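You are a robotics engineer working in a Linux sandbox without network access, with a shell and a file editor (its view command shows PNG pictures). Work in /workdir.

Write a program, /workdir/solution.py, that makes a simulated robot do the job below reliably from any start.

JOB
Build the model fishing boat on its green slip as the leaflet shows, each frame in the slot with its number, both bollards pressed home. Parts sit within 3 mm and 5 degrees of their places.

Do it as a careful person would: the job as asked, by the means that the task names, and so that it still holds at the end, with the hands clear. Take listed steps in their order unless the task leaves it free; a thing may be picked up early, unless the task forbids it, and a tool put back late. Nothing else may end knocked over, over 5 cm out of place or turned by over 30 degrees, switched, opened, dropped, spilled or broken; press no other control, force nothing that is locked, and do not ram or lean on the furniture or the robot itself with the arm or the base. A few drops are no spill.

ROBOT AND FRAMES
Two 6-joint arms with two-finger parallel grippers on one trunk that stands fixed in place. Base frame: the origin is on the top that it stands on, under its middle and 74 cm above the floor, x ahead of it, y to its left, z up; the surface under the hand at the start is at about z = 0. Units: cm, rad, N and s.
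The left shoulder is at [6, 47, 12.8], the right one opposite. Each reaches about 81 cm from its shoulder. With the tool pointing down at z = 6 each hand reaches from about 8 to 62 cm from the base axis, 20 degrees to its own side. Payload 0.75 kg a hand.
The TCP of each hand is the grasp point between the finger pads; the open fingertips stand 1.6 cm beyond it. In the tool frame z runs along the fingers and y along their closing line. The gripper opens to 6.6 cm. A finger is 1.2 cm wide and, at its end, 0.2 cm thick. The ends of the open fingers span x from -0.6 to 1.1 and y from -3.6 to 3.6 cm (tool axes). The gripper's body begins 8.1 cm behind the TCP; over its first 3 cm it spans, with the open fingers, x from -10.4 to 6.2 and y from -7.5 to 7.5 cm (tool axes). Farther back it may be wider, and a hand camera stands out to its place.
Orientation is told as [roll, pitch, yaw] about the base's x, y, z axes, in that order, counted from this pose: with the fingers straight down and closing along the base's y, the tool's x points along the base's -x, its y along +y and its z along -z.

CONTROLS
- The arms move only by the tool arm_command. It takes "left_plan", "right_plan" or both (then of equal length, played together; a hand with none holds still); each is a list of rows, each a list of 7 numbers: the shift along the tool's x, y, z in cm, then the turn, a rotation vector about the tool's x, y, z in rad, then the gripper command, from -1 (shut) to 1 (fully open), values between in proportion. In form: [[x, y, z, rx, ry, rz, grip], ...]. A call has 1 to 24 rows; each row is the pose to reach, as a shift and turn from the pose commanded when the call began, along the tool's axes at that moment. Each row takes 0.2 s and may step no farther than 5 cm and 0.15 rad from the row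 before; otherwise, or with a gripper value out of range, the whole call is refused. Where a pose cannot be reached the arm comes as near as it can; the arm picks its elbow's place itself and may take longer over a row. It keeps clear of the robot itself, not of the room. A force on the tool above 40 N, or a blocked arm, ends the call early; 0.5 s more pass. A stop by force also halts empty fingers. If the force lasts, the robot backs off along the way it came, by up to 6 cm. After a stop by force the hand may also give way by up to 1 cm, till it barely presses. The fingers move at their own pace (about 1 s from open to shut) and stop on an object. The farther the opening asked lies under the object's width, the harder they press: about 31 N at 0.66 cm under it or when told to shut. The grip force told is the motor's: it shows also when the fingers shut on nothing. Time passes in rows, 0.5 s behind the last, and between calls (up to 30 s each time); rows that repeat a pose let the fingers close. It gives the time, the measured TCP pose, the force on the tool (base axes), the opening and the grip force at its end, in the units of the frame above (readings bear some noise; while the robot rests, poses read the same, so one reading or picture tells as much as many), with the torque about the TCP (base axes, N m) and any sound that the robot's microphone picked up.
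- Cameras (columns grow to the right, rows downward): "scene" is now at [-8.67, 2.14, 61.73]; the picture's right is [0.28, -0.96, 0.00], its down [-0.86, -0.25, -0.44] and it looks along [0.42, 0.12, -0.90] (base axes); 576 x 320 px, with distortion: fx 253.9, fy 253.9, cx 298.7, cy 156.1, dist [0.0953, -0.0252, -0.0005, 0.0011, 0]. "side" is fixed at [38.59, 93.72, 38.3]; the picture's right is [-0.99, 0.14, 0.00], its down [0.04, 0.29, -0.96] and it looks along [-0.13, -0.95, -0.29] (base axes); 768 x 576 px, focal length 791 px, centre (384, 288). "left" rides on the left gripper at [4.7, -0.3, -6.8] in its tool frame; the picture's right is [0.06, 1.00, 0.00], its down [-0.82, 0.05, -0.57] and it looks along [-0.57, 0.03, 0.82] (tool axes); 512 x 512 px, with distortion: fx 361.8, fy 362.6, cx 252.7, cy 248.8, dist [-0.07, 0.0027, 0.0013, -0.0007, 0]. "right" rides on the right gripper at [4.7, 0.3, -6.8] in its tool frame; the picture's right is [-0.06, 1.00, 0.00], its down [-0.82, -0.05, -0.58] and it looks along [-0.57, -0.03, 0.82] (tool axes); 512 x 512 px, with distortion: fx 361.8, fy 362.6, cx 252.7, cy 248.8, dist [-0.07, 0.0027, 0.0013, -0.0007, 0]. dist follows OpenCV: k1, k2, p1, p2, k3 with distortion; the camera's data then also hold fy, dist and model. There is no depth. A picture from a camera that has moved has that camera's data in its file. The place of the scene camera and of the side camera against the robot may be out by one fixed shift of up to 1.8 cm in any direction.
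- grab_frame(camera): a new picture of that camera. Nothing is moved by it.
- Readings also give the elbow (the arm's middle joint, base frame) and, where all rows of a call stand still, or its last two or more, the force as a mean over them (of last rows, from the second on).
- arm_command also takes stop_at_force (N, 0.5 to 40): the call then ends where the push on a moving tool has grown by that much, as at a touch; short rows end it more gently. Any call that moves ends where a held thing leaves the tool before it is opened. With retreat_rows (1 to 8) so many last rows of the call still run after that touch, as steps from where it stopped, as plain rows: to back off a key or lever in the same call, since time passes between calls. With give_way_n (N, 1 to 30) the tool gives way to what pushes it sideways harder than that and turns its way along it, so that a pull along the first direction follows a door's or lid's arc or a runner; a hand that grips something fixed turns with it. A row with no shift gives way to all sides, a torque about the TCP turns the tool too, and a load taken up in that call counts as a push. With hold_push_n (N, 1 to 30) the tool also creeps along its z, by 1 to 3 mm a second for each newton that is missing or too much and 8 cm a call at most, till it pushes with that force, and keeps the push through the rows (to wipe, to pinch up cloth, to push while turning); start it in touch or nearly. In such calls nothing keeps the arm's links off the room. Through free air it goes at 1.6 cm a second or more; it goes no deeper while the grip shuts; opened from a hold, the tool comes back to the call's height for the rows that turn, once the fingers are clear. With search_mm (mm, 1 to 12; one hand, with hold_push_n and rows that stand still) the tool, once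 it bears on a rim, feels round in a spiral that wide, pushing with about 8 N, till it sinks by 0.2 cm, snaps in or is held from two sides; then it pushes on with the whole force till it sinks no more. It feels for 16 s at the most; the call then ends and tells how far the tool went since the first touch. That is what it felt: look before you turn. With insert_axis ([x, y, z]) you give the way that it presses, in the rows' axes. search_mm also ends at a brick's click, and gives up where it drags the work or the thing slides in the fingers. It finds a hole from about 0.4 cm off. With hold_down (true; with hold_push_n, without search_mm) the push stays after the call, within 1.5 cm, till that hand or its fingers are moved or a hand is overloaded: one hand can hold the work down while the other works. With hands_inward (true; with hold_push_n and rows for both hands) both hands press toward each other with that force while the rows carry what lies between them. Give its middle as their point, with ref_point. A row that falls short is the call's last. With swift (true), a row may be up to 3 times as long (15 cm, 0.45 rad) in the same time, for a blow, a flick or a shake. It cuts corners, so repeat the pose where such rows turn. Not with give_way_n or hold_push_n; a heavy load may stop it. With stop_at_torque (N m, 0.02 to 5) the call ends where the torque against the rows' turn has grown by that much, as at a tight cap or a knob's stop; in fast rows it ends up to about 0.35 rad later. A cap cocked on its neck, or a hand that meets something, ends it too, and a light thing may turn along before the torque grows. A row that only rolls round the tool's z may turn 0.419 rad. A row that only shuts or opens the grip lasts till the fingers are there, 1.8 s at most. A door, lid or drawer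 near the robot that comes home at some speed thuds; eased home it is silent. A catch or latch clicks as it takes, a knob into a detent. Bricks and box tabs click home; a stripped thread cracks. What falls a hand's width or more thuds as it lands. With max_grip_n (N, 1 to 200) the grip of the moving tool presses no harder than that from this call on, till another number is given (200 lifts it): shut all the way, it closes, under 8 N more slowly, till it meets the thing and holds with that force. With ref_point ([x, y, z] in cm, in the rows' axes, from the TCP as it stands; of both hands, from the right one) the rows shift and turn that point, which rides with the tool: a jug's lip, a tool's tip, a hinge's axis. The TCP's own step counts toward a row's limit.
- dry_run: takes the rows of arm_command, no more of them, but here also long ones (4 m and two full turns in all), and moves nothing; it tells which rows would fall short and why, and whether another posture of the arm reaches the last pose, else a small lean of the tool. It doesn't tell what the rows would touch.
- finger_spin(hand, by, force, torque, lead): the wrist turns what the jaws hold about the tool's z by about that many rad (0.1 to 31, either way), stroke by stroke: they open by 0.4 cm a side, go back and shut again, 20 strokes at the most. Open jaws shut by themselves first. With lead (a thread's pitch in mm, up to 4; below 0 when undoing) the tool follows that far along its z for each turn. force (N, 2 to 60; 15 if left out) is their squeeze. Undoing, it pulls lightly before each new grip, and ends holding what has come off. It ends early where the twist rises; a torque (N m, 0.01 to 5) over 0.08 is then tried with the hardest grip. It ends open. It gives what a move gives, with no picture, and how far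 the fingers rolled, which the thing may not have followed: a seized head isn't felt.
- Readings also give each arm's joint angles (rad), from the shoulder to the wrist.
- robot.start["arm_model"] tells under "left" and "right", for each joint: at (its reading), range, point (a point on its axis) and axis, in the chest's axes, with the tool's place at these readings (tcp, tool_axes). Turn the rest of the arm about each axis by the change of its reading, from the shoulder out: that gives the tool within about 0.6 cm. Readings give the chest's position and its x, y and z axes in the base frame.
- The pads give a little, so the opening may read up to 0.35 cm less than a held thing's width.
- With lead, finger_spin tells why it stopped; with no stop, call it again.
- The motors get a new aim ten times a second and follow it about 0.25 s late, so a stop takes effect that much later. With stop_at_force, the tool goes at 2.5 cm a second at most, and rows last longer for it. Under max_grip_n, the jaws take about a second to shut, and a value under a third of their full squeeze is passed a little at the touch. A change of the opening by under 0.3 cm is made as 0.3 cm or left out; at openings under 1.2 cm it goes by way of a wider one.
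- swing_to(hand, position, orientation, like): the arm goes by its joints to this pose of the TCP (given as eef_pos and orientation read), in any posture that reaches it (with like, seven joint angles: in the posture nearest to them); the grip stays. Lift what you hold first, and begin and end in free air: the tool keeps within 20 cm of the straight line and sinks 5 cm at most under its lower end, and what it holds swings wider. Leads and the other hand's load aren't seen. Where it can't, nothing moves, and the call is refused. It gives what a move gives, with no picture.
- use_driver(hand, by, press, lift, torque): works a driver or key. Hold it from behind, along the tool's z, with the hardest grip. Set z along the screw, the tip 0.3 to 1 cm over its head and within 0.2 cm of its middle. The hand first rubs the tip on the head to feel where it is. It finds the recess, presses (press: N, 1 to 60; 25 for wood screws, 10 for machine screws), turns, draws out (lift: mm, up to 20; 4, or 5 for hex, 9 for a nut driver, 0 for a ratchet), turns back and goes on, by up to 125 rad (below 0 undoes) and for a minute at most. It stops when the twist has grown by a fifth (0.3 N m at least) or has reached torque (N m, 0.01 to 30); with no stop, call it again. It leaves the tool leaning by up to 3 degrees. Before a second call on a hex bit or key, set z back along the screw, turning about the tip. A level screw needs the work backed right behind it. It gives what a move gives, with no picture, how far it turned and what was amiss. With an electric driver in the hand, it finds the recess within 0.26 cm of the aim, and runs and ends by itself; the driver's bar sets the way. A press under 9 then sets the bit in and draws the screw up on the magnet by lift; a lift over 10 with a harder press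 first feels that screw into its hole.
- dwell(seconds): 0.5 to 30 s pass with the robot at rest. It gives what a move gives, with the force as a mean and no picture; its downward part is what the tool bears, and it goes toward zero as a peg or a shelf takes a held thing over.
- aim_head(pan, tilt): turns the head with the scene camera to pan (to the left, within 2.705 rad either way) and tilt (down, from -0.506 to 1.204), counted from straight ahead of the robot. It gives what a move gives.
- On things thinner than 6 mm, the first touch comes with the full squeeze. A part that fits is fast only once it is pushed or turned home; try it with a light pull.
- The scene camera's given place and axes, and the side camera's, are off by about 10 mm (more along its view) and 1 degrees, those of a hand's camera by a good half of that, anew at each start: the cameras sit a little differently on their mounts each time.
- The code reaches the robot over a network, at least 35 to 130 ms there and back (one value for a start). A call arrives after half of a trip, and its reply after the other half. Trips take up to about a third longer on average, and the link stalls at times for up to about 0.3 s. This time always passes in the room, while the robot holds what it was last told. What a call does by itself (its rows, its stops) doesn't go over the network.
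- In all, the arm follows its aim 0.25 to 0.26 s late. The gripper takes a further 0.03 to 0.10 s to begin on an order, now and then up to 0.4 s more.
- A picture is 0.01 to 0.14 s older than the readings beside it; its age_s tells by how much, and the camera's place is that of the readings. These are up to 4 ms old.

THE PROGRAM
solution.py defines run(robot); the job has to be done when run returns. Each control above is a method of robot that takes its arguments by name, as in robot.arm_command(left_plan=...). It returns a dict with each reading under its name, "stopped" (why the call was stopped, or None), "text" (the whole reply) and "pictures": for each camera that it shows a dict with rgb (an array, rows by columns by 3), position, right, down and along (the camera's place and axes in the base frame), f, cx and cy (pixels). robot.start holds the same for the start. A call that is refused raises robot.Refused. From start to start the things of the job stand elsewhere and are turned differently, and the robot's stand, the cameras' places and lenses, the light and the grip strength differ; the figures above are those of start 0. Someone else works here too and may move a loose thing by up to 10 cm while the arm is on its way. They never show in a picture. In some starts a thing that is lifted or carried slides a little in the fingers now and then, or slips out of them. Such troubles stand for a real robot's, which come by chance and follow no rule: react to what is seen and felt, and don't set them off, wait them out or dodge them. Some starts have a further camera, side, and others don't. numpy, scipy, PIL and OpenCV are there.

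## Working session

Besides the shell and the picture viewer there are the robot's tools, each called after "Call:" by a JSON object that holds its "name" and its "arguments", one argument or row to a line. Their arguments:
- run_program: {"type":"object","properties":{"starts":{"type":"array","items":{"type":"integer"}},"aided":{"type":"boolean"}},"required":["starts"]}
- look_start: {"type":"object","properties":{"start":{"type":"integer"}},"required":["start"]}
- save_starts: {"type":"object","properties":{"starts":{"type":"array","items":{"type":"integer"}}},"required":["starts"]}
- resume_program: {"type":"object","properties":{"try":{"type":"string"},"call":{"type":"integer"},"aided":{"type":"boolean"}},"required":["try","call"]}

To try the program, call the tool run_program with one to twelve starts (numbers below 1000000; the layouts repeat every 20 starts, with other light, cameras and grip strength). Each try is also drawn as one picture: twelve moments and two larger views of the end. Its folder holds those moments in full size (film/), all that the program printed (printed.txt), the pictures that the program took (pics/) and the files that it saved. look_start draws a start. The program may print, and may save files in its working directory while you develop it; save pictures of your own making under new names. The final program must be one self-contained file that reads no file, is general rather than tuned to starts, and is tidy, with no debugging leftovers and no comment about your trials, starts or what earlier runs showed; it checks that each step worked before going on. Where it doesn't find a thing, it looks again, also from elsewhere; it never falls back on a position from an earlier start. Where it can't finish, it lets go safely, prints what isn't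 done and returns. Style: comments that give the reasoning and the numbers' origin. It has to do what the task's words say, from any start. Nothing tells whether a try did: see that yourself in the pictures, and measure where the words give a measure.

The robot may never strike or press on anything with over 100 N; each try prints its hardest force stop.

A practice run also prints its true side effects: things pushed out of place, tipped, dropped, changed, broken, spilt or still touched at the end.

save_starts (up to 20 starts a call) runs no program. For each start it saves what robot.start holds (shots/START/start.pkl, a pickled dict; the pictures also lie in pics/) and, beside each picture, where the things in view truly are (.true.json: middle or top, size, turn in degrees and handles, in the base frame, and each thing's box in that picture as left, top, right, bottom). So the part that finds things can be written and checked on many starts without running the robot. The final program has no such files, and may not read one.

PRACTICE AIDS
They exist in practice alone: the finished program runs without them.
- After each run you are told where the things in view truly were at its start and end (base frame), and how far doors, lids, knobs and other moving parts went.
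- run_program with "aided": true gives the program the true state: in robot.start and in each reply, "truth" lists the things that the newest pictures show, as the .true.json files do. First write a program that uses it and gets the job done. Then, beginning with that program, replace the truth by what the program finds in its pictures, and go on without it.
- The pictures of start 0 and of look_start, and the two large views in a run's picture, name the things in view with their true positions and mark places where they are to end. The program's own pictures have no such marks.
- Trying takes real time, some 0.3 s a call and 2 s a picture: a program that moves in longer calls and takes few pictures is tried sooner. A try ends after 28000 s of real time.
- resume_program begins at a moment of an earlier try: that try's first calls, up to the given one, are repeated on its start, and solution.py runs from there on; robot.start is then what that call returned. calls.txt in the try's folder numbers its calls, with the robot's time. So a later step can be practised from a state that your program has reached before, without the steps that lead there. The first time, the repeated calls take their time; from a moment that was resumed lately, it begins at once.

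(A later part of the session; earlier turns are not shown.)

```bash
cd /workdir && cat src/kit.py src/arm.py src/grasp.py
```

```text
from mesh import *

# ---- The kit ----
# All sizes were measured by fitting these shapes to hand-camera pictures of the kit (to about 0.02 cm).
# Places are in the board's frame: origin on the table under the slip's middle, x toward the leaflet, y aft.
# A part's origin is the middle of its underside, with its axes as it sits in the finished boat.

BOARD_TOP, BLOCK_TOP, KEEL_HEIGHT, FRAME_HEIGHT, DECK_THICK = 0.9, 4.7, 5.8, 5.2, 0.4
FLATS = (((10.5, 0), (31.95, 83.95), BOARD_TOP), ((0, 0), (8.94, 35.92), 2.87))     # the board and the slip
TABS = ((-8.8, 2.0), (8.8, 3.0))                              # y and length
SLOT_Y = {n: -11.0 + 4.4 * (n - 1) for n in range(1, 7)}
RACK_ORDER = (1, 6, 4, 2, 5, 3)
NOTCH_X = 2.6
PAD_Y, SOCKET_Y = (-13.0, 14.0), {'tall mast': -9.2, 'short mast': 10.8}
PLINTH_Y, PEG_Y, COAMING_Y = 5.4, 0.2, -4.6
HOLDER_Y = {'tall mast': -22.5, 'short mast': -27.5, 'bollard 1': -32.5, 'bollard 2': -37.5}
MAST_LENGTH = {'tall mast': 12.5, 'short mast': 9.0}
# A frame's half width, and the power of the superellipse that its side follows from a flat foot up.
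FRAME_SHAPE = {1: (2.69, 1.23), 2: (4.3, 1.7), 3: (5.1, 2.4), 4: (5.4, 3.2), 5: (4.9, 2.2), 6: (4.1, 1.5)}


def slip_mesh():
    """The green slip, which lies loose on the board, with the two blocks that take the keel's tabs."""
    middle, size, top = FLATS[1]
    m = Mesh().box(*middle, *size, BOARD_TOP, top, 'slip')
    for y, length in TABS:
        m.socket(0, y, rect(2.2, length + 1.41), rect(0.54, length + 0.05), top, BLOCK_TOP, 'block')
    return m


def board_mesh():
    """The board with its racks and holders."""
    middle, size, top = FLATS[0]
    m = Mesh().box(*middle, *size, 0, top, 'board')
    for side in (-1, 1):
        for y, length in TABS:
            m.box(23.3 + side * 0.64, y, 0.69, length + 1, BOARD_TOP, 2.3, 'board')
        for k in range(6):
            m.box(-2.5 + 5.2 * k + side * 0.648, 33.5, 0.69, 4.39, BOARD_TOP, 2.3, 'board')
        for y in (20.8, 24.4):
            m.box(12.5 + side * 6.5, y, 0.8, 1.6, BOARD_TOP, 1.8, 'board')
        m.box(13.7, side * 8.5, 5.0, 0.8, BOARD_TOP, 1.8, 'board')
        m.box(11.5, -24.5 + side, 2.4, 0.78, BOARD_TOP, 1.5, 'board')
        m.box(20.5, -34.5 + side * 1.6, 3.2, 0.78, BOARD_TOP, 1.5, 'board')
    for name, y in HOLDER_Y.items():
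        half, hole, top = (0.99, 0.445, 2.7) if name in MAST_LENGTH else (0.89, 0.34, 1.7)
        m.socket(2, y, square(half), circle(hole), BOARD_TOP, top, 'board')
    return m


def keel_mesh():
    top = KEEL_HEIGHT
    side = [(14, 0), (14, 3.2), (17, 4.6), (17, 6.95), (16.85, 7.15), (15.95, 7.15), (15.8, 6.95), (15.8, top)]
    for y in sorted(SLOT_Y.values(), reverse=True):
        side += [(y + a, z) for a, z in mirrored([(0.41, top), (0.275, top - 0.2), (0.275, 3.2)])]
    side += [(-15.8, top), (-15.8, 6.95), (-15.95, 7.15), (-17.05, 7.15), (-17.2, 6.95), (-17.06, 6.0),
             (-16.37, 3.33), (-14.7, 0.87), (-12.2, 0)]
    for y, length in TABS:
        side += [(y - a, z) for a, z in mirrored([(length / 2, 0), (length / 2, -1.6)])]
    m = Mesh().prism(side, 0, -0.25, 0.25, 'ply').lead_in(0, 0.9, 0.5, 26.2, 0, 'ply')
    for y, length in TABS:
        m.lead_in(0, y, 0.5, length, -1.6, 'ply')
    for n, y in SLOT_Y.items():
        m.prism(circle(0.63) + (y, 1.8), 0, -0.26, 0.26, f'dot {n}')
    return m


def frame_mesh(n):
    width, power = FRAME_SHAPE[n]
    top, foot = FRAME_HEIGHT, 0.9
    half = [(0.26, 2.6), (0.26, 0.2), (0.4, 0)]
    half += [(foot + (width - foot) * (1 - (1 - z / top) ** power) ** (1 / power), z)
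             for z in (0, 0.1, 0.4, 0.9, 1.6, 2.4, 3.3, 4.2, top)]
    if n > 1:
        half += [(NOTCH_X + a, z) for a, z in mirrored([(0.54, top), (0.43, top - 0.2), (0.43, 4.37)])]
    m = Mesh().prism(mirrored(half), 1, -0.25, 0.25, 'ply')
    return m.prism(circle(0.64) + (0, 3.9), 1, -0.26, 0.26, f'dot {n}')


def deck_mesh():
    half = [(0.283, -15.77), (0.283, -16.8), (0.72, -16.8), (3.1, -11), (4.6, -6.6), (5.4, -2.2), (5.6, 2.2),
            (5.2, 6.6), (4.4, 11), (3.7, 14), (2.7, 16.8), (0.283, 16.8), (0.283, 15.77)]
    z = DECK_THICK
    m = Mesh().prism(mirrored(half), 2, 0, z, 'deck')
    for y in PAD_Y:
        m.socket(0, y, square(0.795), circle(0.31), z, 1.2, 'redwood')
    for y in SOCKET_Y.values():
        m.socket(0, y, circle(0.795), circle(0.4), z, 1.8, 'redwood')
    m.stack(0, PLINTH_Y, [(rect(4.12, 5.32), z), (rect(4.12, 5.32), 0.9), (rect(3.76, 4.96), 1.1)], 'redwood')
    m.turned(0, PEG_Y, [(0.485, z), (0.485, 1.5), (0.35, 1.7)], 'redwood')
    return m.socket(0, COAMING_Y, rect(3.99, 4.39), rect(3.2, 3.6), z, 1.7, 'redwood')


def wheelhouse_mesh():
    m = Mesh().socket(0, 0, rect(4.8, 6), rect(4.19, 5.39), 0, 4.2, 'white')
    for side in (-1, 1):
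        for y in (-1.7, 0, 1.7):
            m.prism(rect(1.19, 1.09) + (y, 3.05), 0, side * 2.39, side * 2.41, 'glass')
        for x in (-1, 1):
            m.prism(rect(1.49, 1.09) + (x, 3.05), 1, side * 2.99, side * 3.01, 'glass')
    return m


def lid_mesh(plate, plug, paint):
    levels = [(rect(*plug) - 0.15 * np.sign(rect(1, 1)), 0), (rect(*plug), 0.2), (rect(*plug), 0.8)]
    return Mesh().box(0, 0, *plate, 0.8, 1.2, paint).stack(0, 0, levels, 'spar')


def mast_mesh(length, tip):
    profile = [(0.27, 0), (0.39, 0.2), (0.39, 0.6 * length),
               (0.305, length - 1.58), (0.27, length - 0.1), (0.19, length)]
    return Mesh().turned(0, 0, profile, ['spar', 'spar', 'spar', tip, tip])


def finger_mesh(side):
    """A finger in the tool's frame with the gripper shut; each section is z, then x and y of its corners."""
    sections = [(1.6, -0.21, 0.78, 0.78, 0, 0.13), (-2.47, -1.7, 1.72, 1.59, 0.404, 1.94),
                (-3.46, -2.08, 2.2, 1.95, 0.513, 2.24), (-4.7, -2.55, 2.66, 2.71, 0.639, 2.32),
                (-5.4, -1.61, 1.83, 1.83, 0.6, 2.33), (-7.0, -1.61, 1.83, 1.83, 0.6, 2.33)]
    m = Mesh().loft([[(back, side * inner, z), (front, side * inner, z), (corner, side * outer, z),
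                      (back, side * outer, z)] for z, back, front, corner, inner, outer in sections], 'robot')
    return m.box(0.1, side * 3.0, 3.8, 2.4, -7.0, -4.4, 'unknown', sure=False)


# The rest of an arm as boxes: the link that carries each (6 is the tool), its middle, size and pitch.
ARM_BOXES = [(6, (0.1, 0, -8.2), (4.6, 14.2, 3.0), 0), (6, (-0.4, 0, -12.8), (5.0, 4.4, 6.4), 0),
             (6, (5.2, 0, -7.8), (1.6, 1.6, 1.6), -0.6), (6, (-7.7, 0, -11.4), (4.8, 4.8, 3.0), 0.44),
             (6, (-4.2, 0, -12.4), (3.4, 2.4, 2.4), 0), (4, (0.3, 0, 2.2), (6.6, 5.4, 8.0), 0),
             (3, (0, 0, -5.0), (4.4, 6.0, 12.0), 0), (2, (0, 0, 9.0), (5.0, 7.0, 24.0), 0),
             (1, (0, 0, 15.0), (8.0, 9.0, 32.0), 0)]


def box_mesh(size, paint, sure=False):
    return Mesh().box(0, 0, size[0], size[1], -size[2] / 2, size[2] / 2, paint, sure=sure).done()


def make_meshes():
    meshes = {'board': board_mesh(), 'slip': slip_mesh(), 'keel': keel_mesh(), 'deck': deck_mesh(),
              'wheelhouse': wheelhouse_mesh(),
              'hatch': lid_mesh((4.38, 4.78), (3.15, 3.55), 'hatch'),
              'roof': lid_mesh((5.4, 6.6), (4.14, 5.35), 'roof'),
              'funnel': Mesh().turned(0, 0, [(0.975, 0), (0.975, 4.62), (1, 4.63), (1, 5.7), (0.9, 5.8)],
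                                      ['ochre', 'black', 'black', 'black']),
              'tall mast': mast_mesh(12.5, 'white'), 'short mast': mast_mesh(9.0, 'black'),
              'finger +': finger_mesh(1), 'finger -': finger_mesh(-1),
              'table': Mesh().box(9, -1.5, 84, 135, -1, 0, 'table', sure=False),
              'post': Mesh().turned(0, 0, [(7, 0), (7, 9), (3.5, 13), (3.5, 60)], 'unknown', sure=False),
              'foot': Mesh().turned(0, 0, [(10.5, 0), (10.5, 2), (7.5, 2.5), (7.5, 16)], 'unknown', sure=False),
              # The leaflet leans back by 30 degrees; its foot varies by 2 cm, so its edges are not used.
              'leaflet': Mesh().prism([(28.5, 0), (44.5, 28), (48, 0)], 1, -20, 21, 'unknown', sure=False)}
    for n in SLOT_Y:
        meshes[f'frame {n}'] = frame_mesh(n)
    for n in (1, 2):
        meshes[f'stringer {n}'] = Mesh().box(0, 0, 0.8, 20.4, 0, 0.8, 'walnut')
        meshes[f'bollard {n}'] = Mesh().turned(0, 0, [(0.19, 0), (0.285, 0.18), (0.285, 0.69), (0.53, 0.69),
                                                      (0.53, 1.8), (0.67, 1.8), (0.67, 2.02), (0.5, 2.19)], 'black')
    return {name: mesh.done() for name, mesh in meshes.items()}


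MESHES = make_meshes()
ARM_MESHES = [(link, box_mesh(size, 'robot'), pose(middle, rot(EY * pitch))) for link, middle, size, pitch in ARM_BOXES]

STAND = [('post', pose())] + [('foot', pose(SHOULDER[hand] * (1, 1, 0))) for hand in HANDS]     # in the base frame


def racked():
    """Where the board's racks, rests and holders keep the parts that have one."""
    across = rot(EZ * np.pi / 2)
    places = {'keel': pose((23.3, 0, 2.7)), 'deck': pose((13.7, 0, 1.8))}
    places.update({name: pose((2, HOLDER_Y[name], BOARD_TOP)) for name in MAST_LENGTH})
    places.update({f'frame {n}': pose((-2.5 + 5.2 * k, 33.5, BOARD_TOP), across) for k, n in enumerate(RACK_ORDER)})
    places.update({f'stringer {n}': pose((12.5, y, 1.8), across) for n, y in ((1, 20.8), (2, 24.4))})
    return places
from room import *

# ---- Moving the arms ----

SOME_JOINTS = np.arange(1, 64)[:, None] >> np.arange(6) & 1          # every choice of one or more joints


class Trouble(Exception):
    """A step did not go as planned."""


class Arm:
    """Drives one arm by its joint angles, since that is where sag and friction act."""

    # From moves in free air (rad): how far each joint hangs under its full load, and trails when it has moved.
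    SAG = np.array([0, -0.027, -0.008, -0.012, -0.010, 0])
    DRAG = np.array([0.004, 0.009, 0.006, 0.0025, 0.002, 0.004])
    STIFFNESS = 25000                  # N cm for each rad by which the shoulder or the elbow is held back

    def __init__(self, robot, belief, hand):
        self.robot, self.belief, self.hand = robot, belief, hand
        self.aim, self.grip, self.reply = belief.q[hand], 1.0, robot.start
        self.trim, self.pull = np.zeros(6), np.zeros(6)

    def note(self, reply):
        self.reply = reply
        for hand in HANDS:
            self.belief.read(hand, joints(reply, hand), reply[hand + '_width'])

    def aims(self, way):
        """The commands that lead the joints from where they are along these true angles."""
        way = np.array(way)
        moves = np.diff(np.vstack([self.belief.angles(self.hand), way]), axis=0)
        self.pull, aims = np.zeros(6), []
        for q, move in zip(way, moves):
            self.pull = (self.pull + move / 0.004).clip(-1, 1)
            q = q - self.belief.error(self.hand, q)
            aims.append(q + self.SAG * Belief.load(self.hand, q) + self.DRAG * self.pull + self.trim)
        return aims

    def swing(self, q):
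        """Goes to these joint readings by an absolute command, so that the commanded pose is known afterwards."""
        T = fk(self.hand, q)
        turn = Rot.from_matrix(T[:3, :3] @ np.diag([-1.0, 1, -1])).as_euler('xyz')
        self.note(self.robot.swing_to(hand=self.hand, position=T[:3, 3].tolist(), orientation=turn.tolist(),
                                      like=np.insert(q, 2, 0).tolist()))
        self.aim, self.pull = q, np.zeros(6)

    def settle(self):
        """Commands the arm to stay where it is. After a stop or a search, its commanded pose may be 2 cm from there."""
        q = self.aim = self.belief.q[self.hand]
        self.swing(q + self.SAG * Belief.load(self.hand, q) + self.trim)

    def play(self, aims, **options):
        """Plays one row for each aim."""
        for k in range(0, len(aims), 24):
            T = fk(self.hand, self.aim)
            rows = [difference(T, fk(self.hand, q)).tolist() + [self.grip] for q in aims[k:k + 24]]
            self.note(self.robot.arm_command(**{self.hand + '_plan': rows}, **options))
            self.aim = aims[k + len(rows) - 1]
            q = self.belief.q[self.hand]
            if self.reply['stopped'] or np.linalg.norm((self.aim - q) * LEVER) > 6:
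                debug('STOP', self.aim.round(2), q.round(2), [l for l in self.reply.get('text', '').split('\n') if not l.startswith(('left_', 'right_', 'chest', 'head'))])
                why, self.trim = self.reply['stopped'] or 'it cannot go on', np.zeros(6)
                self.settle()
                raise Trouble(f'the {self.hand} arm stopped short: {why}')

    def follow(self, way, step):
        """Moves along a close chain of true joint angles, by about step (cm) a row, easing in and out."""
        chain = np.array([self.aim] + self.aims(way))
        T = fk(self.hand, chain)
        length = np.maximum(np.linalg.norm(np.diff(T[:, :3, 3], axis=0), axis=1) / step,
                            np.linalg.norm(rotvec(inv(T[:-1]) @ T[1:]), axis=1) / min(0.05 * step, 0.12))
        length = np.r_[0, np.cumsum(length + 1e-9)]
        count = int(length[-1]) + 3
        pace = np.minimum(np.minimum(np.arange(1, count + 1), np.arange(count, 0, -1)), 2)
        at = np.cumsum(pace) / pace.sum() * length[-1]
        self.play(list(np.column_stack([np.interp(at, length, column) for column in chain.T])))

    def line(self, T):
        """True joint angles along the straight line from where the tool is to T."""
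        start = self.belief.tool(self.hand)
        step = difference(start, T)
        count = int(np.linalg.norm(step * (1, 1, 1, 10, 10, 10)) / 0.3) + 1
        way = self.belief.solve(self.hand, np.array([start @ nudge(step * (k + 1) / count) for k in range(count)]))
        if np.abs(np.diff(np.vstack([self.belief.angles(self.hand), way]), axis=0)).max() > 0.3:
            raise Trouble(f'the {self.hand} arm cannot go straight there')
        return way

    def slide(self, T, step=0.6, learn=True):
        """A straight move. In free air, what it misses by goes into the next command."""
        way = self.line(T)
        moved = np.abs(way[-1] - self.belief.angles(self.hand)) > 0.004
        self.follow(way, step)
        if learn:
            self.trim += (0.6 * np.where(moved, 1, 0.5) * (way[-1] - self.belief.angles(self.hand))).clip(-0.006, 0.006)

    def inch(self, step):
        """Turns some joints a little. The others are eased to the middle of their dead bands, where they stick."""
        pull, self.pull = self.pull, np.sign(step)
        aim = self.aim + self.DRAG * (self.pull - pull) * (1, 1, 1, 0, 0, 1)
        count = int(np.linalg.norm(step * LEVER) / 0.25) + 1
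        # The wrist follows a small turn only with the next shift of the tool, so the shoulder rocks in its dead band.
        rock = np.eye(6)[1] * 0.006 * (-self.pull[1] or 1)
        self.play([aim + step * (k + 1) / count for k in range(count)] + [aim + step + rock, aim + step])

    def levers(self, point):
        """How a point that rides with the tool moves for a radian of each joint."""
        twists = adjoint(self.belief.value['stand']) @ joint_twists(self.hand, self.belief.angles(self.hand))
        return twists[:3] - skew(point) @ twists[3:]

    def align(self, points, goals, near, upright=0.25, tries=15):
        """Brings points of the tool's frame to within near of their goals; a miss in height counts upright times.

        A joint sticks and slips, and lands about 2 mrad off; so each try turns only the joints that are worth it."""
        weights = np.array([1, 1, upright])
        for _ in range(tries):
            P = apply(self.belief.tool(self.hand), points)
            miss = (goals - P) * weights
            if np.linalg.norm(miss, axis=1).max() < near:
                break
            J = np.concatenate([self.levers(p) * weights[:, None] for p in P] + [2 * np.eye(6)]) * SOME_JOINTS[:, None]
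            wanted = np.r_[miss.ravel(), np.zeros(6)]
            steps = np.linalg.pinv(J) @ wanted * SOME_JOINTS
            left = np.einsum('nij,nj->ni', J, steps) - wanted
            step = steps[((left ** 2).sum(1) + (0.002 ** 2 * J ** 2).sum((1, 2))).argmin()]
            self.inch(step)

    def correct(self, T):
        """Makes good what friction has left of a move to T. The tries are few, since the fingers may be blocked."""
        points = np.array([TIP, TIP - 5 * EZ])
        self.align(points, apply(T, points), 0.25, 1, 3)
        if np.linalg.norm(apply(self.belief.tool(self.hand), TIP) - apply(T, TIP)) > 0.5:
            raise Trouble(f'the {self.hand} arm does not get there')

    def lower(self, point, depth):
        """Lowers a point by the shoulder alone. That is about as high as the deck, so the point goes straight down."""
        self.inch(np.eye(6)[1] * depth / -self.levers(point)[2, 1])

    def take_up(self, point):
        """Lowers a point in small steps till the shoulder follows; its dead band may swallow up to 0.7 cm."""
        height = self.belief.tool(self.hand)[2, 3]
        for _ in range(5):
            self.lower(point, 0.15)
            if self.belief.tool(self.hand)[2, 3] < height - 0.06:
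                break

    def arc(self, point, height):
        """The motion that lower undoes: the shoulder alone raises a point by this height."""
        shoulder = self.belief.value['stand'] @ links(self.hand, self.belief.angles(self.hand))[1]
        return shoulder @ pose(R=rot(EY * height / self.levers(point)[2, 1])) @ inv(shoulder)

    def push(self, point, force):
        """Adds to the force with which an upright tool presses down on a point, and adds no force sideways."""
        self.inch(-force * self.levers(point)[2] * (0, 1, 1, 0, 0, 0) / self.STIFFNESS)

    def feel(self):
        """Lets the robot feel round for the hole that a held part rests beside."""
        down = fk(self.hand, self.aim)[:3, :3].T @ -EZ
        self.note(self.robot.arm_command(**{self.hand + '_plan': [[0, 0, 0, 0, 0, 0, self.grip]] * 2},
                                         hold_push_n=4, search_mm=2.5, insert_axis=down.tolist()))
        debug('      feel', self.reply['stopped'])
        self.settle()

    def jaws(self, opening):
        grip = float(np.clip(2 * opening / WIDEST - 1, -1, 1))
        if grip != self.grip:
            self.grip = grip
            self.play([self.aim] * 2)

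    def shut(self, force):
        self.grip = -1.0
        self.play([self.aim], max_grip_n=force)
        self.play([self.aim] * 2)
from scipy.spatial.distance import cdist
from arm import *

# ---- Where the parts go, and how they can be held ----

# Each part in the leaflet's order: what it sits on, its place there, and at what heights above that it has to slip in.
# A frame's own slot goes over the keel first, and halfway down it enters the keel's slot.
JOINTS = {'keel': ('slip', (0, 0, BLOCK_TOP + 0.2), (1.6,)),
          **{f'frame {n}': ('keel', (0, y, KEEL_HEIGHT - FRAME_HEIGHT), (5.2, 2.6)) for n, y in SLOT_Y.items()},
          'stringer 1': ('keel', (-NOTCH_X, 2.2, KEEL_HEIGHT - 0.82), (0.82,)),
          'stringer 2': ('keel', (NOTCH_X, 2.2, KEEL_HEIGHT - 0.82), (0.82,)),
          'deck': ('keel', (0, 0, KEEL_HEIGHT), (1.35,)),
          'wheelhouse': ('deck', (0, PLINTH_Y, DECK_THICK), (0.7,)),
          'hatch': ('deck', (0, COAMING_Y, 0.9), (0.8,)),
          'funnel': ('deck', (0, PEG_Y, DECK_THICK), (1.3,)),
          'roof': ('wheelhouse', (0, 0, 3.4), (0.8,)),
          **{f'bollard {n}': ('deck', (0, y, 0.51), (0.69,)) for n, y in enumerate(PAD_Y, 1)},
          **{name: ('deck', (0, y, DECK_THICK), (1.4,)) for name, y in SOCKET_Y.items()}}
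AROUND = np.arange(24) * np.pi / 12


def turns(name):
    """The turns about its upright that leave a part the same."""
    angles = AROUND if is_round(name) else (0,) if name in ('keel', 'deck') else (0, np.pi)
    return np.array([pose(R=rot(EZ * angle)) for angle in angles])


def pinches(name):
    """Where a part can be pinched: the point, the closing line, the width, how far the tips go past it, a cost.

    The costly ones are for a part that lies flat, upside down or hemmed in."""
    if name == 'keel':
        return [((0, y, 3.9), EX, 0.5, 0, abs(y) / 4) for y in (-4.4, 0, 4.4)] + [((0, 0, 2.8), EZ, 5.9, 0, 3)]
    if kind(name) == 'frame':
        return ([((x, 0, 3.8), EY, 0.5, 0, 0) for x in (-1.4, 1.4)]
                + [((x, 0, 2.6), EZ, 5.2, 0, 3) for x in (-0.65, 0.65)])
    if kind(name) == 'stringer':
        return [((0, y, 0.3), EX, 0.8, 0, abs(y) / 4) for y in (-2.2, 0, 2.2)]
    if name == 'deck':
        return [((0, COAMING_Y, 1.0), EY, 4.39, 0, 0), ((0, COAMING_Y, 1.0), EX, 3.99, 0, 2)]
    if name == 'wheelhouse':
        return [((0, 0, 2.6), EX, 4.8, 0, 0), ((0, 0, 2.1), EY, 6.0, -0.6, 3)]
    if name == 'roof':
        return [((0, 0, 1.0), EX, 5.4, 0.4, 0), ((0, 0, 0.5), EX, 4.12, 0, 3)]
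    if name == 'hatch':
        return [((0, 0, 1.0), EX, 4.4, 0.4, 0), ((0, 0, 1.0), EY, 4.8, 0.4, 0), ((0, 0, 0.5), EX, 3.12, 0, 3)]
    ways = {'funnel': [(3.0, 1.95, 0.6, 0.2), (3.8, 1.95, 0.6, 0), (4.8, 1.95, 0.6, 0.2), (1.2, 1.95, 0.6, 2)],
            'bollard': [(1.9, 1.34, 0.38, 0), (1.9, 1.34, 0.25, 0.7), (1.2, 1.06, 0.3, 2)],
            'mast': [(3.5, 0.78, 0.7, 0.4), (5.2, 0.78, 0.7, 0), (7.2, 0.7, 0.7, 0.6), (4.5, 0.78, 0.1, 2)]}[kind(name)]
    return ([((0, 0, height), rot(EZ * angle) @ EX, *way) for height, *way in ways for angle in AROUND[:12]]
            + [((0, 0, 1.1), EZ, 2.19, 0.25, 3)] * (kind(name) == 'bollard'))


BACK = pose((0, 0, -3.0))           # the fingers come in along their length from this far
SPARE = 1.2                         # and are open this much wider than the part
LENS = (4.7, 0, -6.8)               # the hand's camera in the tool's frame


@lru_cache(maxsize=None)
def grasps(name):
    """All ways to hold a part: the tool's poses in its frame, the widths and the costs."""
    rows = []
    tree = cKDTree(cloud(MESHES[name], FINE))
    for point, closing, width, depth, cost in pinches(name):
        across = np.cross(closing, EX) if abs(closing[2]) > 0.5 else -EZ
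        R = [axes(rot(closing * angle) @ across, sense * closing) for angle in AROUND for sense in (1, -1)]
        G = np.array([pose(point + r @ (EZ * depth - TIP), r) for r in R])
        # A bollard lies so low that a leaning finger gets at it only with its lower corner.
        if kind(name) == 'bollard' and depth < 0.3:
            G = np.concatenate([G @ pose(EX * aside) for aside in (-0.25, 0.25)])
        balls = np.vstack([jaw_balls(width + 0.5), jaw_balls(width + 0.5) - (0, 0, 1.5, 0), ARM_BALLS[6]])
        clear = (tree.query(apply(G, balls[:, :3]), distance_upper_bound=4)[0] - balls[:, 3]).min(1) > 0
        # A mast that points at the lens fills the picture and shows nothing of how it leans.
        rows += [(g, width, cost + max(6 - tree.query(apply(g, LENS))[0], 0)) for g in G[clear]]
    return tuple(np.array(column) for column in zip(*rows))


def twins(name):
    """For each grasp of a round part, the first one that is the same but for a turn about the part's axis."""
    _, first, back = np.unique(grasps(name)[0][:, 2].round(2) + 0.0, axis=0, return_index=True, return_inverse=True)
    return first[back]


def layable(name, wanted):
    """Which grasps can lay a part down so that it can then be taken by one of the wanted grasps."""
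    lying = np.array([rest @ turn for rest in resting(name) for turn in turns(name)])
    up = (lying[:, None] @ grasps(name)[0])[..., 2, :3]
    from_above = (up[..., 2] < -0.6) & (np.abs(up[..., 1]) < 0.3)
    return from_above[(from_above & wanted).any(1)].any(0)


def ease(belief, room, tools, widths, rise, least):
    """A cost for each of many poses in which the tool takes or leaves a part; infinite where it cannot.

    The open fingers must come in from behind and the shut ones go up by rise, with the least gap to all else."""
    hand = room.hand
    q = belief.solve(hand, np.stack([tools, tools @ BACK, pose(rise) @ tools, tools @ pose(BACK[:3, 3] / 2)], 1))
    free = slack(q - belief.value[hand + ' offset']).min(1)
    cost = np.full(len(tools), np.inf)
    sensible = (free > 0.04) & (np.ptp(q, axis=1).max(1) < 0.7) & (tools[:, 2, 2] < 0.3)
    for width in np.unique(widths):
        k = np.flatnonzero((widths == width) & sensible)
        if len(k):
            left = room.clearance(q[k], min(width + SPARE, WIDEST)).min(1)
            cost[k] = np.where(left > least, 0.15 / left.clip(0.1) + 30 * (0.1 - left).clip(0) + 0.1 / free[k], np.inf)
    return cost + 0.5 * np.arccos(-tools[:, 2, 2].clip(-1, 1)) ** 2


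def hand_balls(opening):
    return np.vstack([jaw_balls(opening), ARM_BALLS[6], ARM_BALLS[4] - (0, 0, HAND, 0)])


def crowding(giver, width, takers, widths, least):
    """A cost for each of many second hands on a part that one hand holds; infinite where they are not least apart."""
    mine = hand_balls(width + SPARE)
    centres = apply(giver, mine[:, :3])
    apart = np.zeros(len(takers))
    for k, (G, other_width) in enumerate(zip(takers, widths)):
        theirs = hand_balls(other_width + SPARE)
        apart[k] = (cdist(centres, apply(G, theirs[:, :3])) - mine[:, 3:] - theirs[:, 3]).min()
    # The arms come from opposite sides, so the tools should make a wide angle.
    return np.where(apart > least, 1 / apart.clip(least) + 2 * (takers[:, :3, 2] @ giver[:3, 2]).clip(0), np.inf)
```

```bash
cd /workdir && cat src/sight.py; cat x2.py full.py clumsy.py; ls runs; ls -d runs/041_start147/*; du -sh runs/041_start147/*
```

```text
import cv2
from mesh import *

# ---- Comparing shapes with pictures ----
# Colours are compared by their logarithms, so that a step across an edge is the same in any light.

THIRD = np.full(3, 1 / 3, np.float32)


class Picture:
    """A camera's picture with its lens, and the camera's pose as the robot tells it."""

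    def __init__(self, data):
        self.rgb = data['rgb']
        self.soft = cv2.GaussianBlur(self.rgb.astype(np.float32), (0, 0), 0.7)
        self.logs = {}
        self.f = np.array([data['f'], data.get('fy', data['f'])])
        self.c = np.array([data['cx'], data['cy']])
        self.dist = np.array(data.get('dist', np.zeros(5)), float)
        self.size = np.array(self.rgb.shape[1::-1])
        self.told = pose(data['position'], Rot.from_matrix(
            np.column_stack([data['right'], data['down'], data['along']])).as_matrix())
        self.span = np.abs(self.rays(np.array([[0, 0], self.size]))[:, :2]).max(0)

    def project(self, Q):
        """The pixels of points in the camera's frame, by OpenCV's lens model."""
        depth = Q[..., 2].clip(1e-3)
        x, y = Q[..., 0] / depth, Q[..., 1] / depth
        k1, k2, p1, p2, k3 = self.dist.tolist()
        r2 = (x * x + y * y).clip(max=3)
        s = 1 + r2 * (k1 + r2 * (k2 + r2 * k3))
        return np.stack([x * s + 2 * p1 * x * y + p2 * (r2 + 2 * x * x),
                         y * s + 2 * p2 * x * y + p1 * (r2 + 2 * y * y)], -1) * self.f + self.c

    def blurred(self, scale):
        """The log colours, blurred to about this many pixels."""
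        if scale not in self.logs:
            self.logs[scale] = np.log(cv2.GaussianBlur(self.soft, (0, 0), 0.45 * scale) + DARK)
        return self.logs[scale]

    def rays(self, uv):
        """The points at depth 1 that these pixels show."""
        flat = (np.asarray(uv, float).reshape(-1, 1, 2) - self.c) / self.f
        return np.insert(cv2.undistortPoints(flat, np.eye(3), self.dist)[:, 0], 2, 1, axis=1)


class View:
    """Bodies (a name, a mesh and a pose each) as one camera sees them: the faces turned to it, and the edges."""

    def __init__(self, picture, camera, bodies):
        self.picture, self.camera = picture, camera
        to_camera = inv(camera)
        self.names, tris, paints, ups, owners, edges, owner = [], [], [], [], [], [], []
        self.walls = np.array([[1, 0, picture.span[0]], [-1, 0, picture.span[0]],
                               [0, 1, picture.span[1]], [0, -1, picture.span[1]]])
        self.walls /= np.linalg.norm(self.walls, axis=1, keepdims=True)
        for name, mesh, T in bodies:
            C = to_camera @ T
            if (self.walls @ apply(C, mesh.centre)).min() < -mesh.radius:
                continue
            V = apply(C, mesh.V)
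            front = ((mesh.N @ C[:3, :3].T) * V[mesh.F[:, 0]]).sum(1) < 0
            a, b = front[mesh.E[:, 2]], front[mesh.E[:, 3]]
            E = mesh.E[(a != b) | (a & b & mesh.sharp), :2]
            tris.append(V[mesh.F[front]])
            paints.append(mesh.paint[front])
            ups.append(mesh.N[front] @ T[2, :3])
            owners.append(np.full(front.sum(), len(self.names)))
            edges.append(V[E])
            owner.append(np.full(len(E), len(self.names)))
            self.names.append(name)
        tris = np.concatenate(tris)
        keep = (tris @ self.walls.T).max(1).min(1) > 0
        self.tris = tris[keep]
        self.paint, self.up, self.tri_owner = (np.concatenate(x)[keep] for x in (paints, ups, owners))
        self.edges, self.edge_owner = np.concatenate(edges), np.concatenate(owner)
        a, b, c = self.tris.transpose(1, 0, 2)
        self.sides = np.stack([np.cross(b, a), np.cross(c, b), np.cross(a, c)], 1)
        self.volume = (self.sides[:, 0] * c).sum(1)
        flat = self.tris[..., :2] / self.tris[..., 2:].clip(1e-3)
        self.lo, self.hi = flat.min(1).astype(np.float32), flat.max(1).astype(np.float32)

    def cast(self, rays, shifts=(0,), margin=0.0):
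        """Depth and face of the first hit of each ray, for each of a few small shifts of the rays."""
        x, y = rays[:, :1].astype(np.float32), rays[:, 1:2].astype(np.float32)
        lo, hi = self.lo - np.float32(margin), self.hi + np.float32(margin)
        i, f = np.nonzero((x > lo[:, 0]) & (x < hi[:, 0]) & (y > lo[:, 1]) & (y < hi[:, 1]))
        out = []
        for shift in shifts:
            w = np.einsum('nij,nj->ni', self.sides[f], (rays + shift)[i])
            hit = w.min(1) >= 0
            z = self.volume[f[hit]] / w[hit].sum(1).clip(1e-12)
            order = np.argsort(-z)
            depth, face = np.full(len(rays), 1e3), np.full(len(rays), -1)
            depth[i[hit][order]], face[i[hit][order]] = z[order], f[hit][order]
            out.append((depth, face))
        return out

    def shade(self, face):
        """The log colours of faces; the light comes mostly from above."""
        return LOG_COLOUR[self.paint[face]] + np.log(0.5 + 0.5 * self.up[face].clip(-0.4, 1))[:, None]

    def sample_of(self, owners, gap):
        """At most some 300 samples of these bodies."""
        S = self.sample(4, gap, owners)
        return pick(S, slice(None, None, len(S['P']) // 300 + 1))

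    def sample(self, spacing, gap=2.0, owners=None):
        """Points on the visible edges, about spacing pixels apart, as a table with one row for each.

        It tells the point (P), its pixel (uv), the edge's normal there, the step in colour to expect between gap
        pixels on either side, its body (owner), and how far the edge moves for a motion of that body (twist)."""
        pic = self.picture
        A, B = self.edges[:, 0], self.edges[:, 1]
        da, db = A @ self.walls.T - 0.02, B @ self.walls.T - 0.02
        cut = da / np.where(da == db, 1, da - db)
        t0, t1 = np.where(da < 0, cut, 0).max(1), np.where(db < 0, cut, 1).min(1)
        wanted = True if owners is None else np.isin(self.edge_owner, owners)
        e = np.flatnonzero(wanted & (t1 > t0) & ~((da < 0) & (db < 0)).any(1))
        A, B, t0, t1 = A[e], B[e], t0[e], t1[e]
        P0, P1 = A + (B - A) * t0[:, None], A + (B - A) * t1[:, None]
        length = np.linalg.norm(P0[:, :2] / P0[:, 2:] - P1[:, :2] / P1[:, 2:], axis=1) * pic.f[0]
        count = np.diff(np.round(np.r_[0, np.cumsum(length / spacing)])).astype(int)
        k = np.repeat(np.arange(len(e)), count)
        s = (np.arange(len(k)) - (np.cumsum(count) - count)[k] + 0.5) / count[k]
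        s = s * P0[k, 2] / (s * P0[k, 2] + (1 - s) * P1[k, 2])
        t = t0[k] + (t1 - t0)[k] * s
        along = (B - A)[k]
        Q = A[k] + along * t[:, None]
        uv = pic.project(Q)
        ok = (uv > 4).all(1) & (uv < pic.size - 5).all(1) & (Q[:, 2] > 1.5)
        k, along, Q, uv = k[ok], along[ok], Q[ok], uv[ok]
        motion = np.stack([pic.project(Q + 1e-3 * axis) - uv for axis in np.eye(3)], 2) * 1e3
        normal = np.einsum('nij,nj->ni', motion, along)[:, ::-1] * (1, -1)
        normal /= np.linalg.norm(normal, axis=1, keepdims=True).clip(1e-9)
        step = np.insert(normal * gap / pic.f, 2, 0, axis=1)
        (depth, _), (z0, f0), (z1, f1) = self.cast(Q / Q[:, 2:], (0, -step, step), 1.25 * gap / pic.f[0])
        owner = self.edge_owner[e[k]]
        hidden = depth < Q[:, 2] - 0.04
        for z, f in ((z0, f0), (z1, f1)):
            hidden |= (z < Q[:, 2] - 0.6) & (self.tri_owner[f] != owner)
        unknown = (f0 < 0) | (f1 < 0) | (self.paint[f0] == PAINT['unknown']) | (self.paint[f1] == PAINT['unknown'])
        expect = np.where(unknown[:, None], 0, self.shade(f1) - self.shade(f0))
        blank = ~unknown & (np.abs(expect).max(1) < 0.03) & (np.abs(z1 - z0) < 0.4) & (np.abs(self.up[f0]) > 0.9)
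        # Between two dark things, gloss decides which looks lighter.
        dark = np.r_[np.isin(self.paint, (PAINT['robot'], PAINT['black'])), False]
        blank |= dark[f0] & dark[f1]
        ok = ~hidden & ~blank
        pull = np.einsum('nij,ni->nj', motion, normal) @ self.camera[:3, :3].T
        P = apply(self.camera, Q)
        return dict(uv=uv[ok], normal=normal[ok], expect=expect[ok], owner=owner[ok], P=P[ok], unknown=unknown[ok],
                    twist=np.hstack([pull, np.cross(P, pull)])[ok])


def likeness(step, expect, unknown):
    """How well a step in log colour across an edge agrees with the step that the model expects."""
    light, want_light = step @ THIRD, expect @ THIRD
    tint, want_tint = step - light[..., None], expect - want_light[..., None]
    tinted = np.linalg.norm(want_tint, axis=-1)
    by_tint = np.einsum('...c,...c', tint, 2.0 * want_tint / tinted.clip(0.2)[..., None])
    by_tint = np.where(unknown, np.sqrt(np.einsum('...c,...c', tint, tint)), by_tint)
    trust = ((np.abs(want_light) - 0.1) / 0.4).clip(0, 1)
    by_light = np.maximum(light * (np.sign(want_light) * (0.7 + 0.3 * trust)), np.abs(light) * (0.7 * (1 - trust)))
    return (by_tint + by_light * (1 - 0.6 * (tinted / 0.4).clip(0, 1))).clip(0)


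def agreement(picture, camera, S, twists, scale):
    """Share of the sampled edges that the picture shows, for each of many motions of the samples."""
    centre = S['P'].mean(0)
    turn = Rot.from_rotvec(twists[:, 3:]).as_matrix()
    shift = centre + twists[:, :3] + np.cross(twists[:, 3:], centre) - camera[:3, 3]
    Q = (S['P'] - centre) @ (turn.transpose(0, 2, 1) @ camera[:3, :3]) + (shift @ camera[:3, :3])[:, None]
    uv = picture.project(Q.astype(np.float32)).astype(np.float32)
    across = (S['normal'] * scale).astype(np.float32)
    a, b = (cv2.remap(picture.blurred(scale), uv + k * across, None, cv2.INTER_LINEAR, borderMode=cv2.BORDER_REPLICATE)
            for k in (-1, 1))
    expect = S['expect'].astype(np.float32)
    s = likeness(b - a, expect, S['unknown'])
    full = 0.1 + 0.3 * np.linalg.norm(expect, axis=1)
    return (s / (s + full)) @ full / full.sum()


def search(picture, camera, samples, spread, rng, count=600):
    """The motion spread @ u (u about standard normal) that lays the samples best on the picture's edges.

    samples(scale) gives the edge samples for a blur of that many pixels; the blur shrinks with the swarm."""
    S = samples(2)
    if len(S['P']) < 6:
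        return np.zeros(spread.shape[1])
    pixels = np.linalg.svd(S['twist'] @ spread / np.sqrt(len(S['P'])), full_matrices=False)
    size, ways = pixels[1], pixels[2]
    swarm = rng.standard_normal((2 * count, len(size))) * 1.3
    swarm[0] = 0
    for scale in (8, 6, 4, 3, 2, 1.5):
        if scale > max(size[0], 2):
            continue
        S = max(samples(scale), S, key=lambda one: len(one['P']) >= 6)
        score = agreement(picture, camera, S, swarm @ ways @ spread.T, scale) - 0.002 * (swarm ** 2).sum(1)
        best = swarm[np.argsort(-score)[:count // 20]]
        swarm = np.repeat(best, 20, axis=0)
        jitter = rng.standard_normal(swarm.shape) * np.minimum(0.4 * scale / size.clip(1e-6), 0.5)
        jitter[::20] = 0
        swarm += jitter
    return best[0] @ ways


def pick(S, keep):
    """Some rows of a table of samples."""
    return {key: value[keep] for key, value in S.items()}


def edge_profiles(picture, S, reach):
    """How much the picture looks like each sample's edge at each offset along its normal."""
    d = np.arange(-reach - 2, reach + 3, dtype=np.float32)
    n = S['normal'].astype(np.float32)
    line = S['uv'].astype(np.float32)[:, None] + n[:, None] * d[:, None]
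    side = (n[:, ::-1] * np.float32((1.5, -1.5)))[:, None]
    I = sum(cv2.remap(picture.soft, line + k * side, None, cv2.INTER_LINEAR, borderMode=cv2.BORDER_REPLICATE)
            for k in (-1, 0, 1)) / 3
    level = (I[:, 4:] + I[:, :-4]) / 2 + DARK
    G = (I[:, 3:-1] - I[:, 1:-3]) / level
    strength = likeness(G, S['expect'][:, None], S['unknown'][:, None])
    raw = strength * level.mean(2)
    mid, before, after = raw[:, 1:-1], raw[:, :-2], raw[:, 2:]
    peak = (mid > before) & (mid >= after)
    where = d[3:-3] + 0.5 * (before - after) / np.minimum(before + after - 2 * mid, -1e-6) * peak
    s = strength[:, 1:-1]
    return where, np.where(peak, s * s / (s * s + 0.08 ** 2), 0)


def match(where, score, offset, width):
    """The likeliest edge near each predicted offset, and its weight."""
    fit = score * np.exp(-0.5 * ((where - offset[:, None]) / np.reshape(width, (-1, 1))) ** 2)
    k = fit.argmax(1)
    rows = np.arange(len(k))
    best = fit[rows, k]
    return where[rows, k], best * best / (fit.sum(1) + 1e-6)
import sys; sys.path.insert(0,'/workdir/src')
from dev import *
def run(robot):
  try:
    s=Dev.restore(robot,'/workdir/runs/029_start101/ck_trouble1.pkl'); b=s.belief
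    name,hand,eye='keel','right','left'; arm=s.arms[hand]; rim=1.6; s.tag=name; log=[]; rng=np.random.default_rng(0)
    def rec(tag,h=hand):
        a=s.arms[h]; r=s.robot.dwell(seconds=0.5); a.note(r); log.append((tag,h,a.aim.copy(),b.q[h].copy(),r[h+'_contact_force'],r[h+'_moment']))
    place=lambda h: s.seat(name)@pose((0,0,h))
    tool=lambda h: place(h)@inv(b.value[name])
    rec('free')
    for k in range(12):
        arm.slide(pose(rng.uniform((-1,-1,0),(1,1,2)))@tool(3)); rec('free')
    arm.slide(pose((.55,0,0))@tool(2.0),0.3); arm.lower(b.pose(name)[:3,3],1.4); rec('contact'); base=arm.aim.copy()
    for k in range(24):
        arm.play([base+rng.uniform(-1,1,6)*(0.008,0.008,0.01,0.02,0.02,0.03)]*2); rec('contact')
    arm.slide(tool(3),0.3,False); s.look(hand); s.look(eye)
    for k in range(3):
        arm.slide(pose((.1*k,0.1,0))@tool(2.0),0.3); rec('before')
        ax=(fk(hand,arm.aim)[:3,:3].T@-EZ).tolist()
        r=s.robot.arm_command(right_plan=[[0,0,0,0,0,0,-1]]*2,hold_push_n=4,search_mm=3,insert_axis=ax); arm.note(r)
        print('RES text',r['stopped'],[l for l in r['text'].split('\n') if not l.startswith(('left','right','chest','head'))], r[hand+'_contact_force'], set(r)-set(robot.start))
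        arm.aim=b.q[hand].copy(); rec('after'); rec('after'); s.look(eye); print('RES',fmt(difference(place(0),b.pose(name))))
        arm.slide(tool(3),0.3,False); rec('lifted'); arm.swing(arm.aim); rec('swung'); s.look(eye)
    s.rest(eye)
    for k in range(14):
        s.travel(eye,s.vantages(eye,np.tile((8,20,3),(500,1)),(15,35),(30,90))[0]); rec('free',eye)
        a=s.arms[eye]; a.play([a.aim+rng.uniform(-1,1,6)*0.02]*2); rec('free',eye)
    pickle.dump(log,open('log.pkl','wb'))
  except Exception:
    import traceback; traceback.print_exc(file=sys.stdout)
  finally: print(' '*3200)
import sys; sys.path.insert(0,'/workdir/src')
from dev import *
def run(robot):
  try:
    s=Dev(robot)
    try: s.build()
    except s.mishaps as e: print('GIVE UP',e)
    s.stand_down(); print('NOT DONE',[n for n in JOINTS if n not in s.done])
  except Exception:
    import traceback; traceback.print_exc(file=sys.stdout)
  finally: print(' '*3200)
import sys; sys.path.insert(0,'/workdir/src')
from dev import *
def run(robot):
  try:
    s=Clumsy(robot)
    try: s.build()
    except s.mishaps as e: print('GIVE UP',e)
    s.stand_down(); print('NOT DONE',[n for n in JOINTS if n not in s.done])
  except Exception:
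    import traceback; traceback.print_exc(file=sys.stdout)
  finally: print(' '*3200)
002_start0
003_start5
004_start5
005_start26
005_start5
006_start26
006_start5
007_start5
008_start5
009_start5
010_start5
011_start5
012_start5
013_start5
014_start5
015_start5
016_start5
017_start0
017_start1
017_start11
017_start13
017_start18
017_start19
017_start2
017_start3
017_start4
017_start8
018_start5
019_start5
020_start5
021_start5
022_start5
023_start5
024_start5
025_start5
026_start5
027_start5
028_start5
034_start100
037_start100
037_start102
037_start104
037_start107
037_start111
037_start112
037_start113
037_start114
037_start115
037_start116
037_start117
038_start121
038_start122
038_start123
038_start125
038_start126
038_start128
038_start129
038_start130
038_start132
038_start135
038_start138
038_start139
039_start140
039_start142
039_start143
039_start144
039_start147
039_start148
039_start151
039_start152
039_start153
039_start154
039_start156
039_start157
040_start147
040_start157
041_start147
041_start157
runs/041_start147/calls.txt
runs/041_start147/ck_found.pkl
runs/041_start147/ck_frame1.pkl
runs/041_start147/ck_frame2.pkl
runs/041_start147/ck_frame3.pkl
runs/041_start147/ck_frame4.pkl
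runs/041_start147/ck_frame5.pkl
runs/041_start147/ck_frame6.pkl
runs/041_start147/ck_keel.pkl
runs/041_start147/ck_stringer1.pkl
runs/041_start147/ck_stringer2.pkl
runs/041_start147/ck_trouble1.pkl
runs/041_start147/ck_trouble10.pkl
runs/041_start147/ck_trouble11.pkl
runs/041_start147/ck_trouble2.pkl
runs/041_start147/ck_trouble3.pkl
runs/041_start147/ck_trouble4.pkl
runs/041_start147/ck_trouble5.pkl
runs/041_start147/ck_trouble6.pkl
runs/041_start147/ck_trouble7.pkl
runs/041_start147/ck_trouble8.pkl
runs/041_start147/ck_trouble9.pkl
runs/041_start147/film
runs/041_start147/film.png
runs/041_start147/o
runs/041_start147/pics
runs/041_start147/printed.txt
runs/041_start147/solution.py
20K	runs/041_start147/calls.txt
23M	runs/041_start147/ck_found.pkl
23M	runs/041_start147/ck_frame1.pkl
35M	runs/041_start147/ck_frame2.pkl
35M	runs/041_start147/ck_frame3.pkl
7.8M	runs/041_start147/ck_frame4.pkl
20M	runs/041_start147/ck_frame5.pkl
32M	runs/041_start147/ck_frame6.pkl
23M	runs/041_start147/ck_keel.pkl
14M	runs/041_start147/ck_stringer1.pkl
14M	runs/041_start147/ck_stringer2.pkl
29M	runs/041_start147/ck_trouble1.pkl
32M	runs/041_start147/ck_trouble10.pkl
26M	runs/041_start147/ck_trouble11.pkl
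23M	runs/041_start147/ck_trouble2.pkl
23M	runs/041_start147/ck_trouble3.pkl
35M	runs/041_start147/ck_trouble4.pkl
38M	runs/041_start147/ck_trouble5.pkl
26M	runs/041_start147/ck_trouble6.pkl
35M	runs/041_start147/ck_trouble7.pkl
23M	runs/041_start147/ck_trouble8.pkl
35M	runs/041_start147/ck_trouble9.pkl
2.9M	runs/041_start147/film
1.4M	runs/041_start147/film.png
299M	runs/041_start147/o
90M	runs/041_start147/pics
52K	runs/041_start147/printed.txt
4.0K	runs/041_start147/solution.py
```

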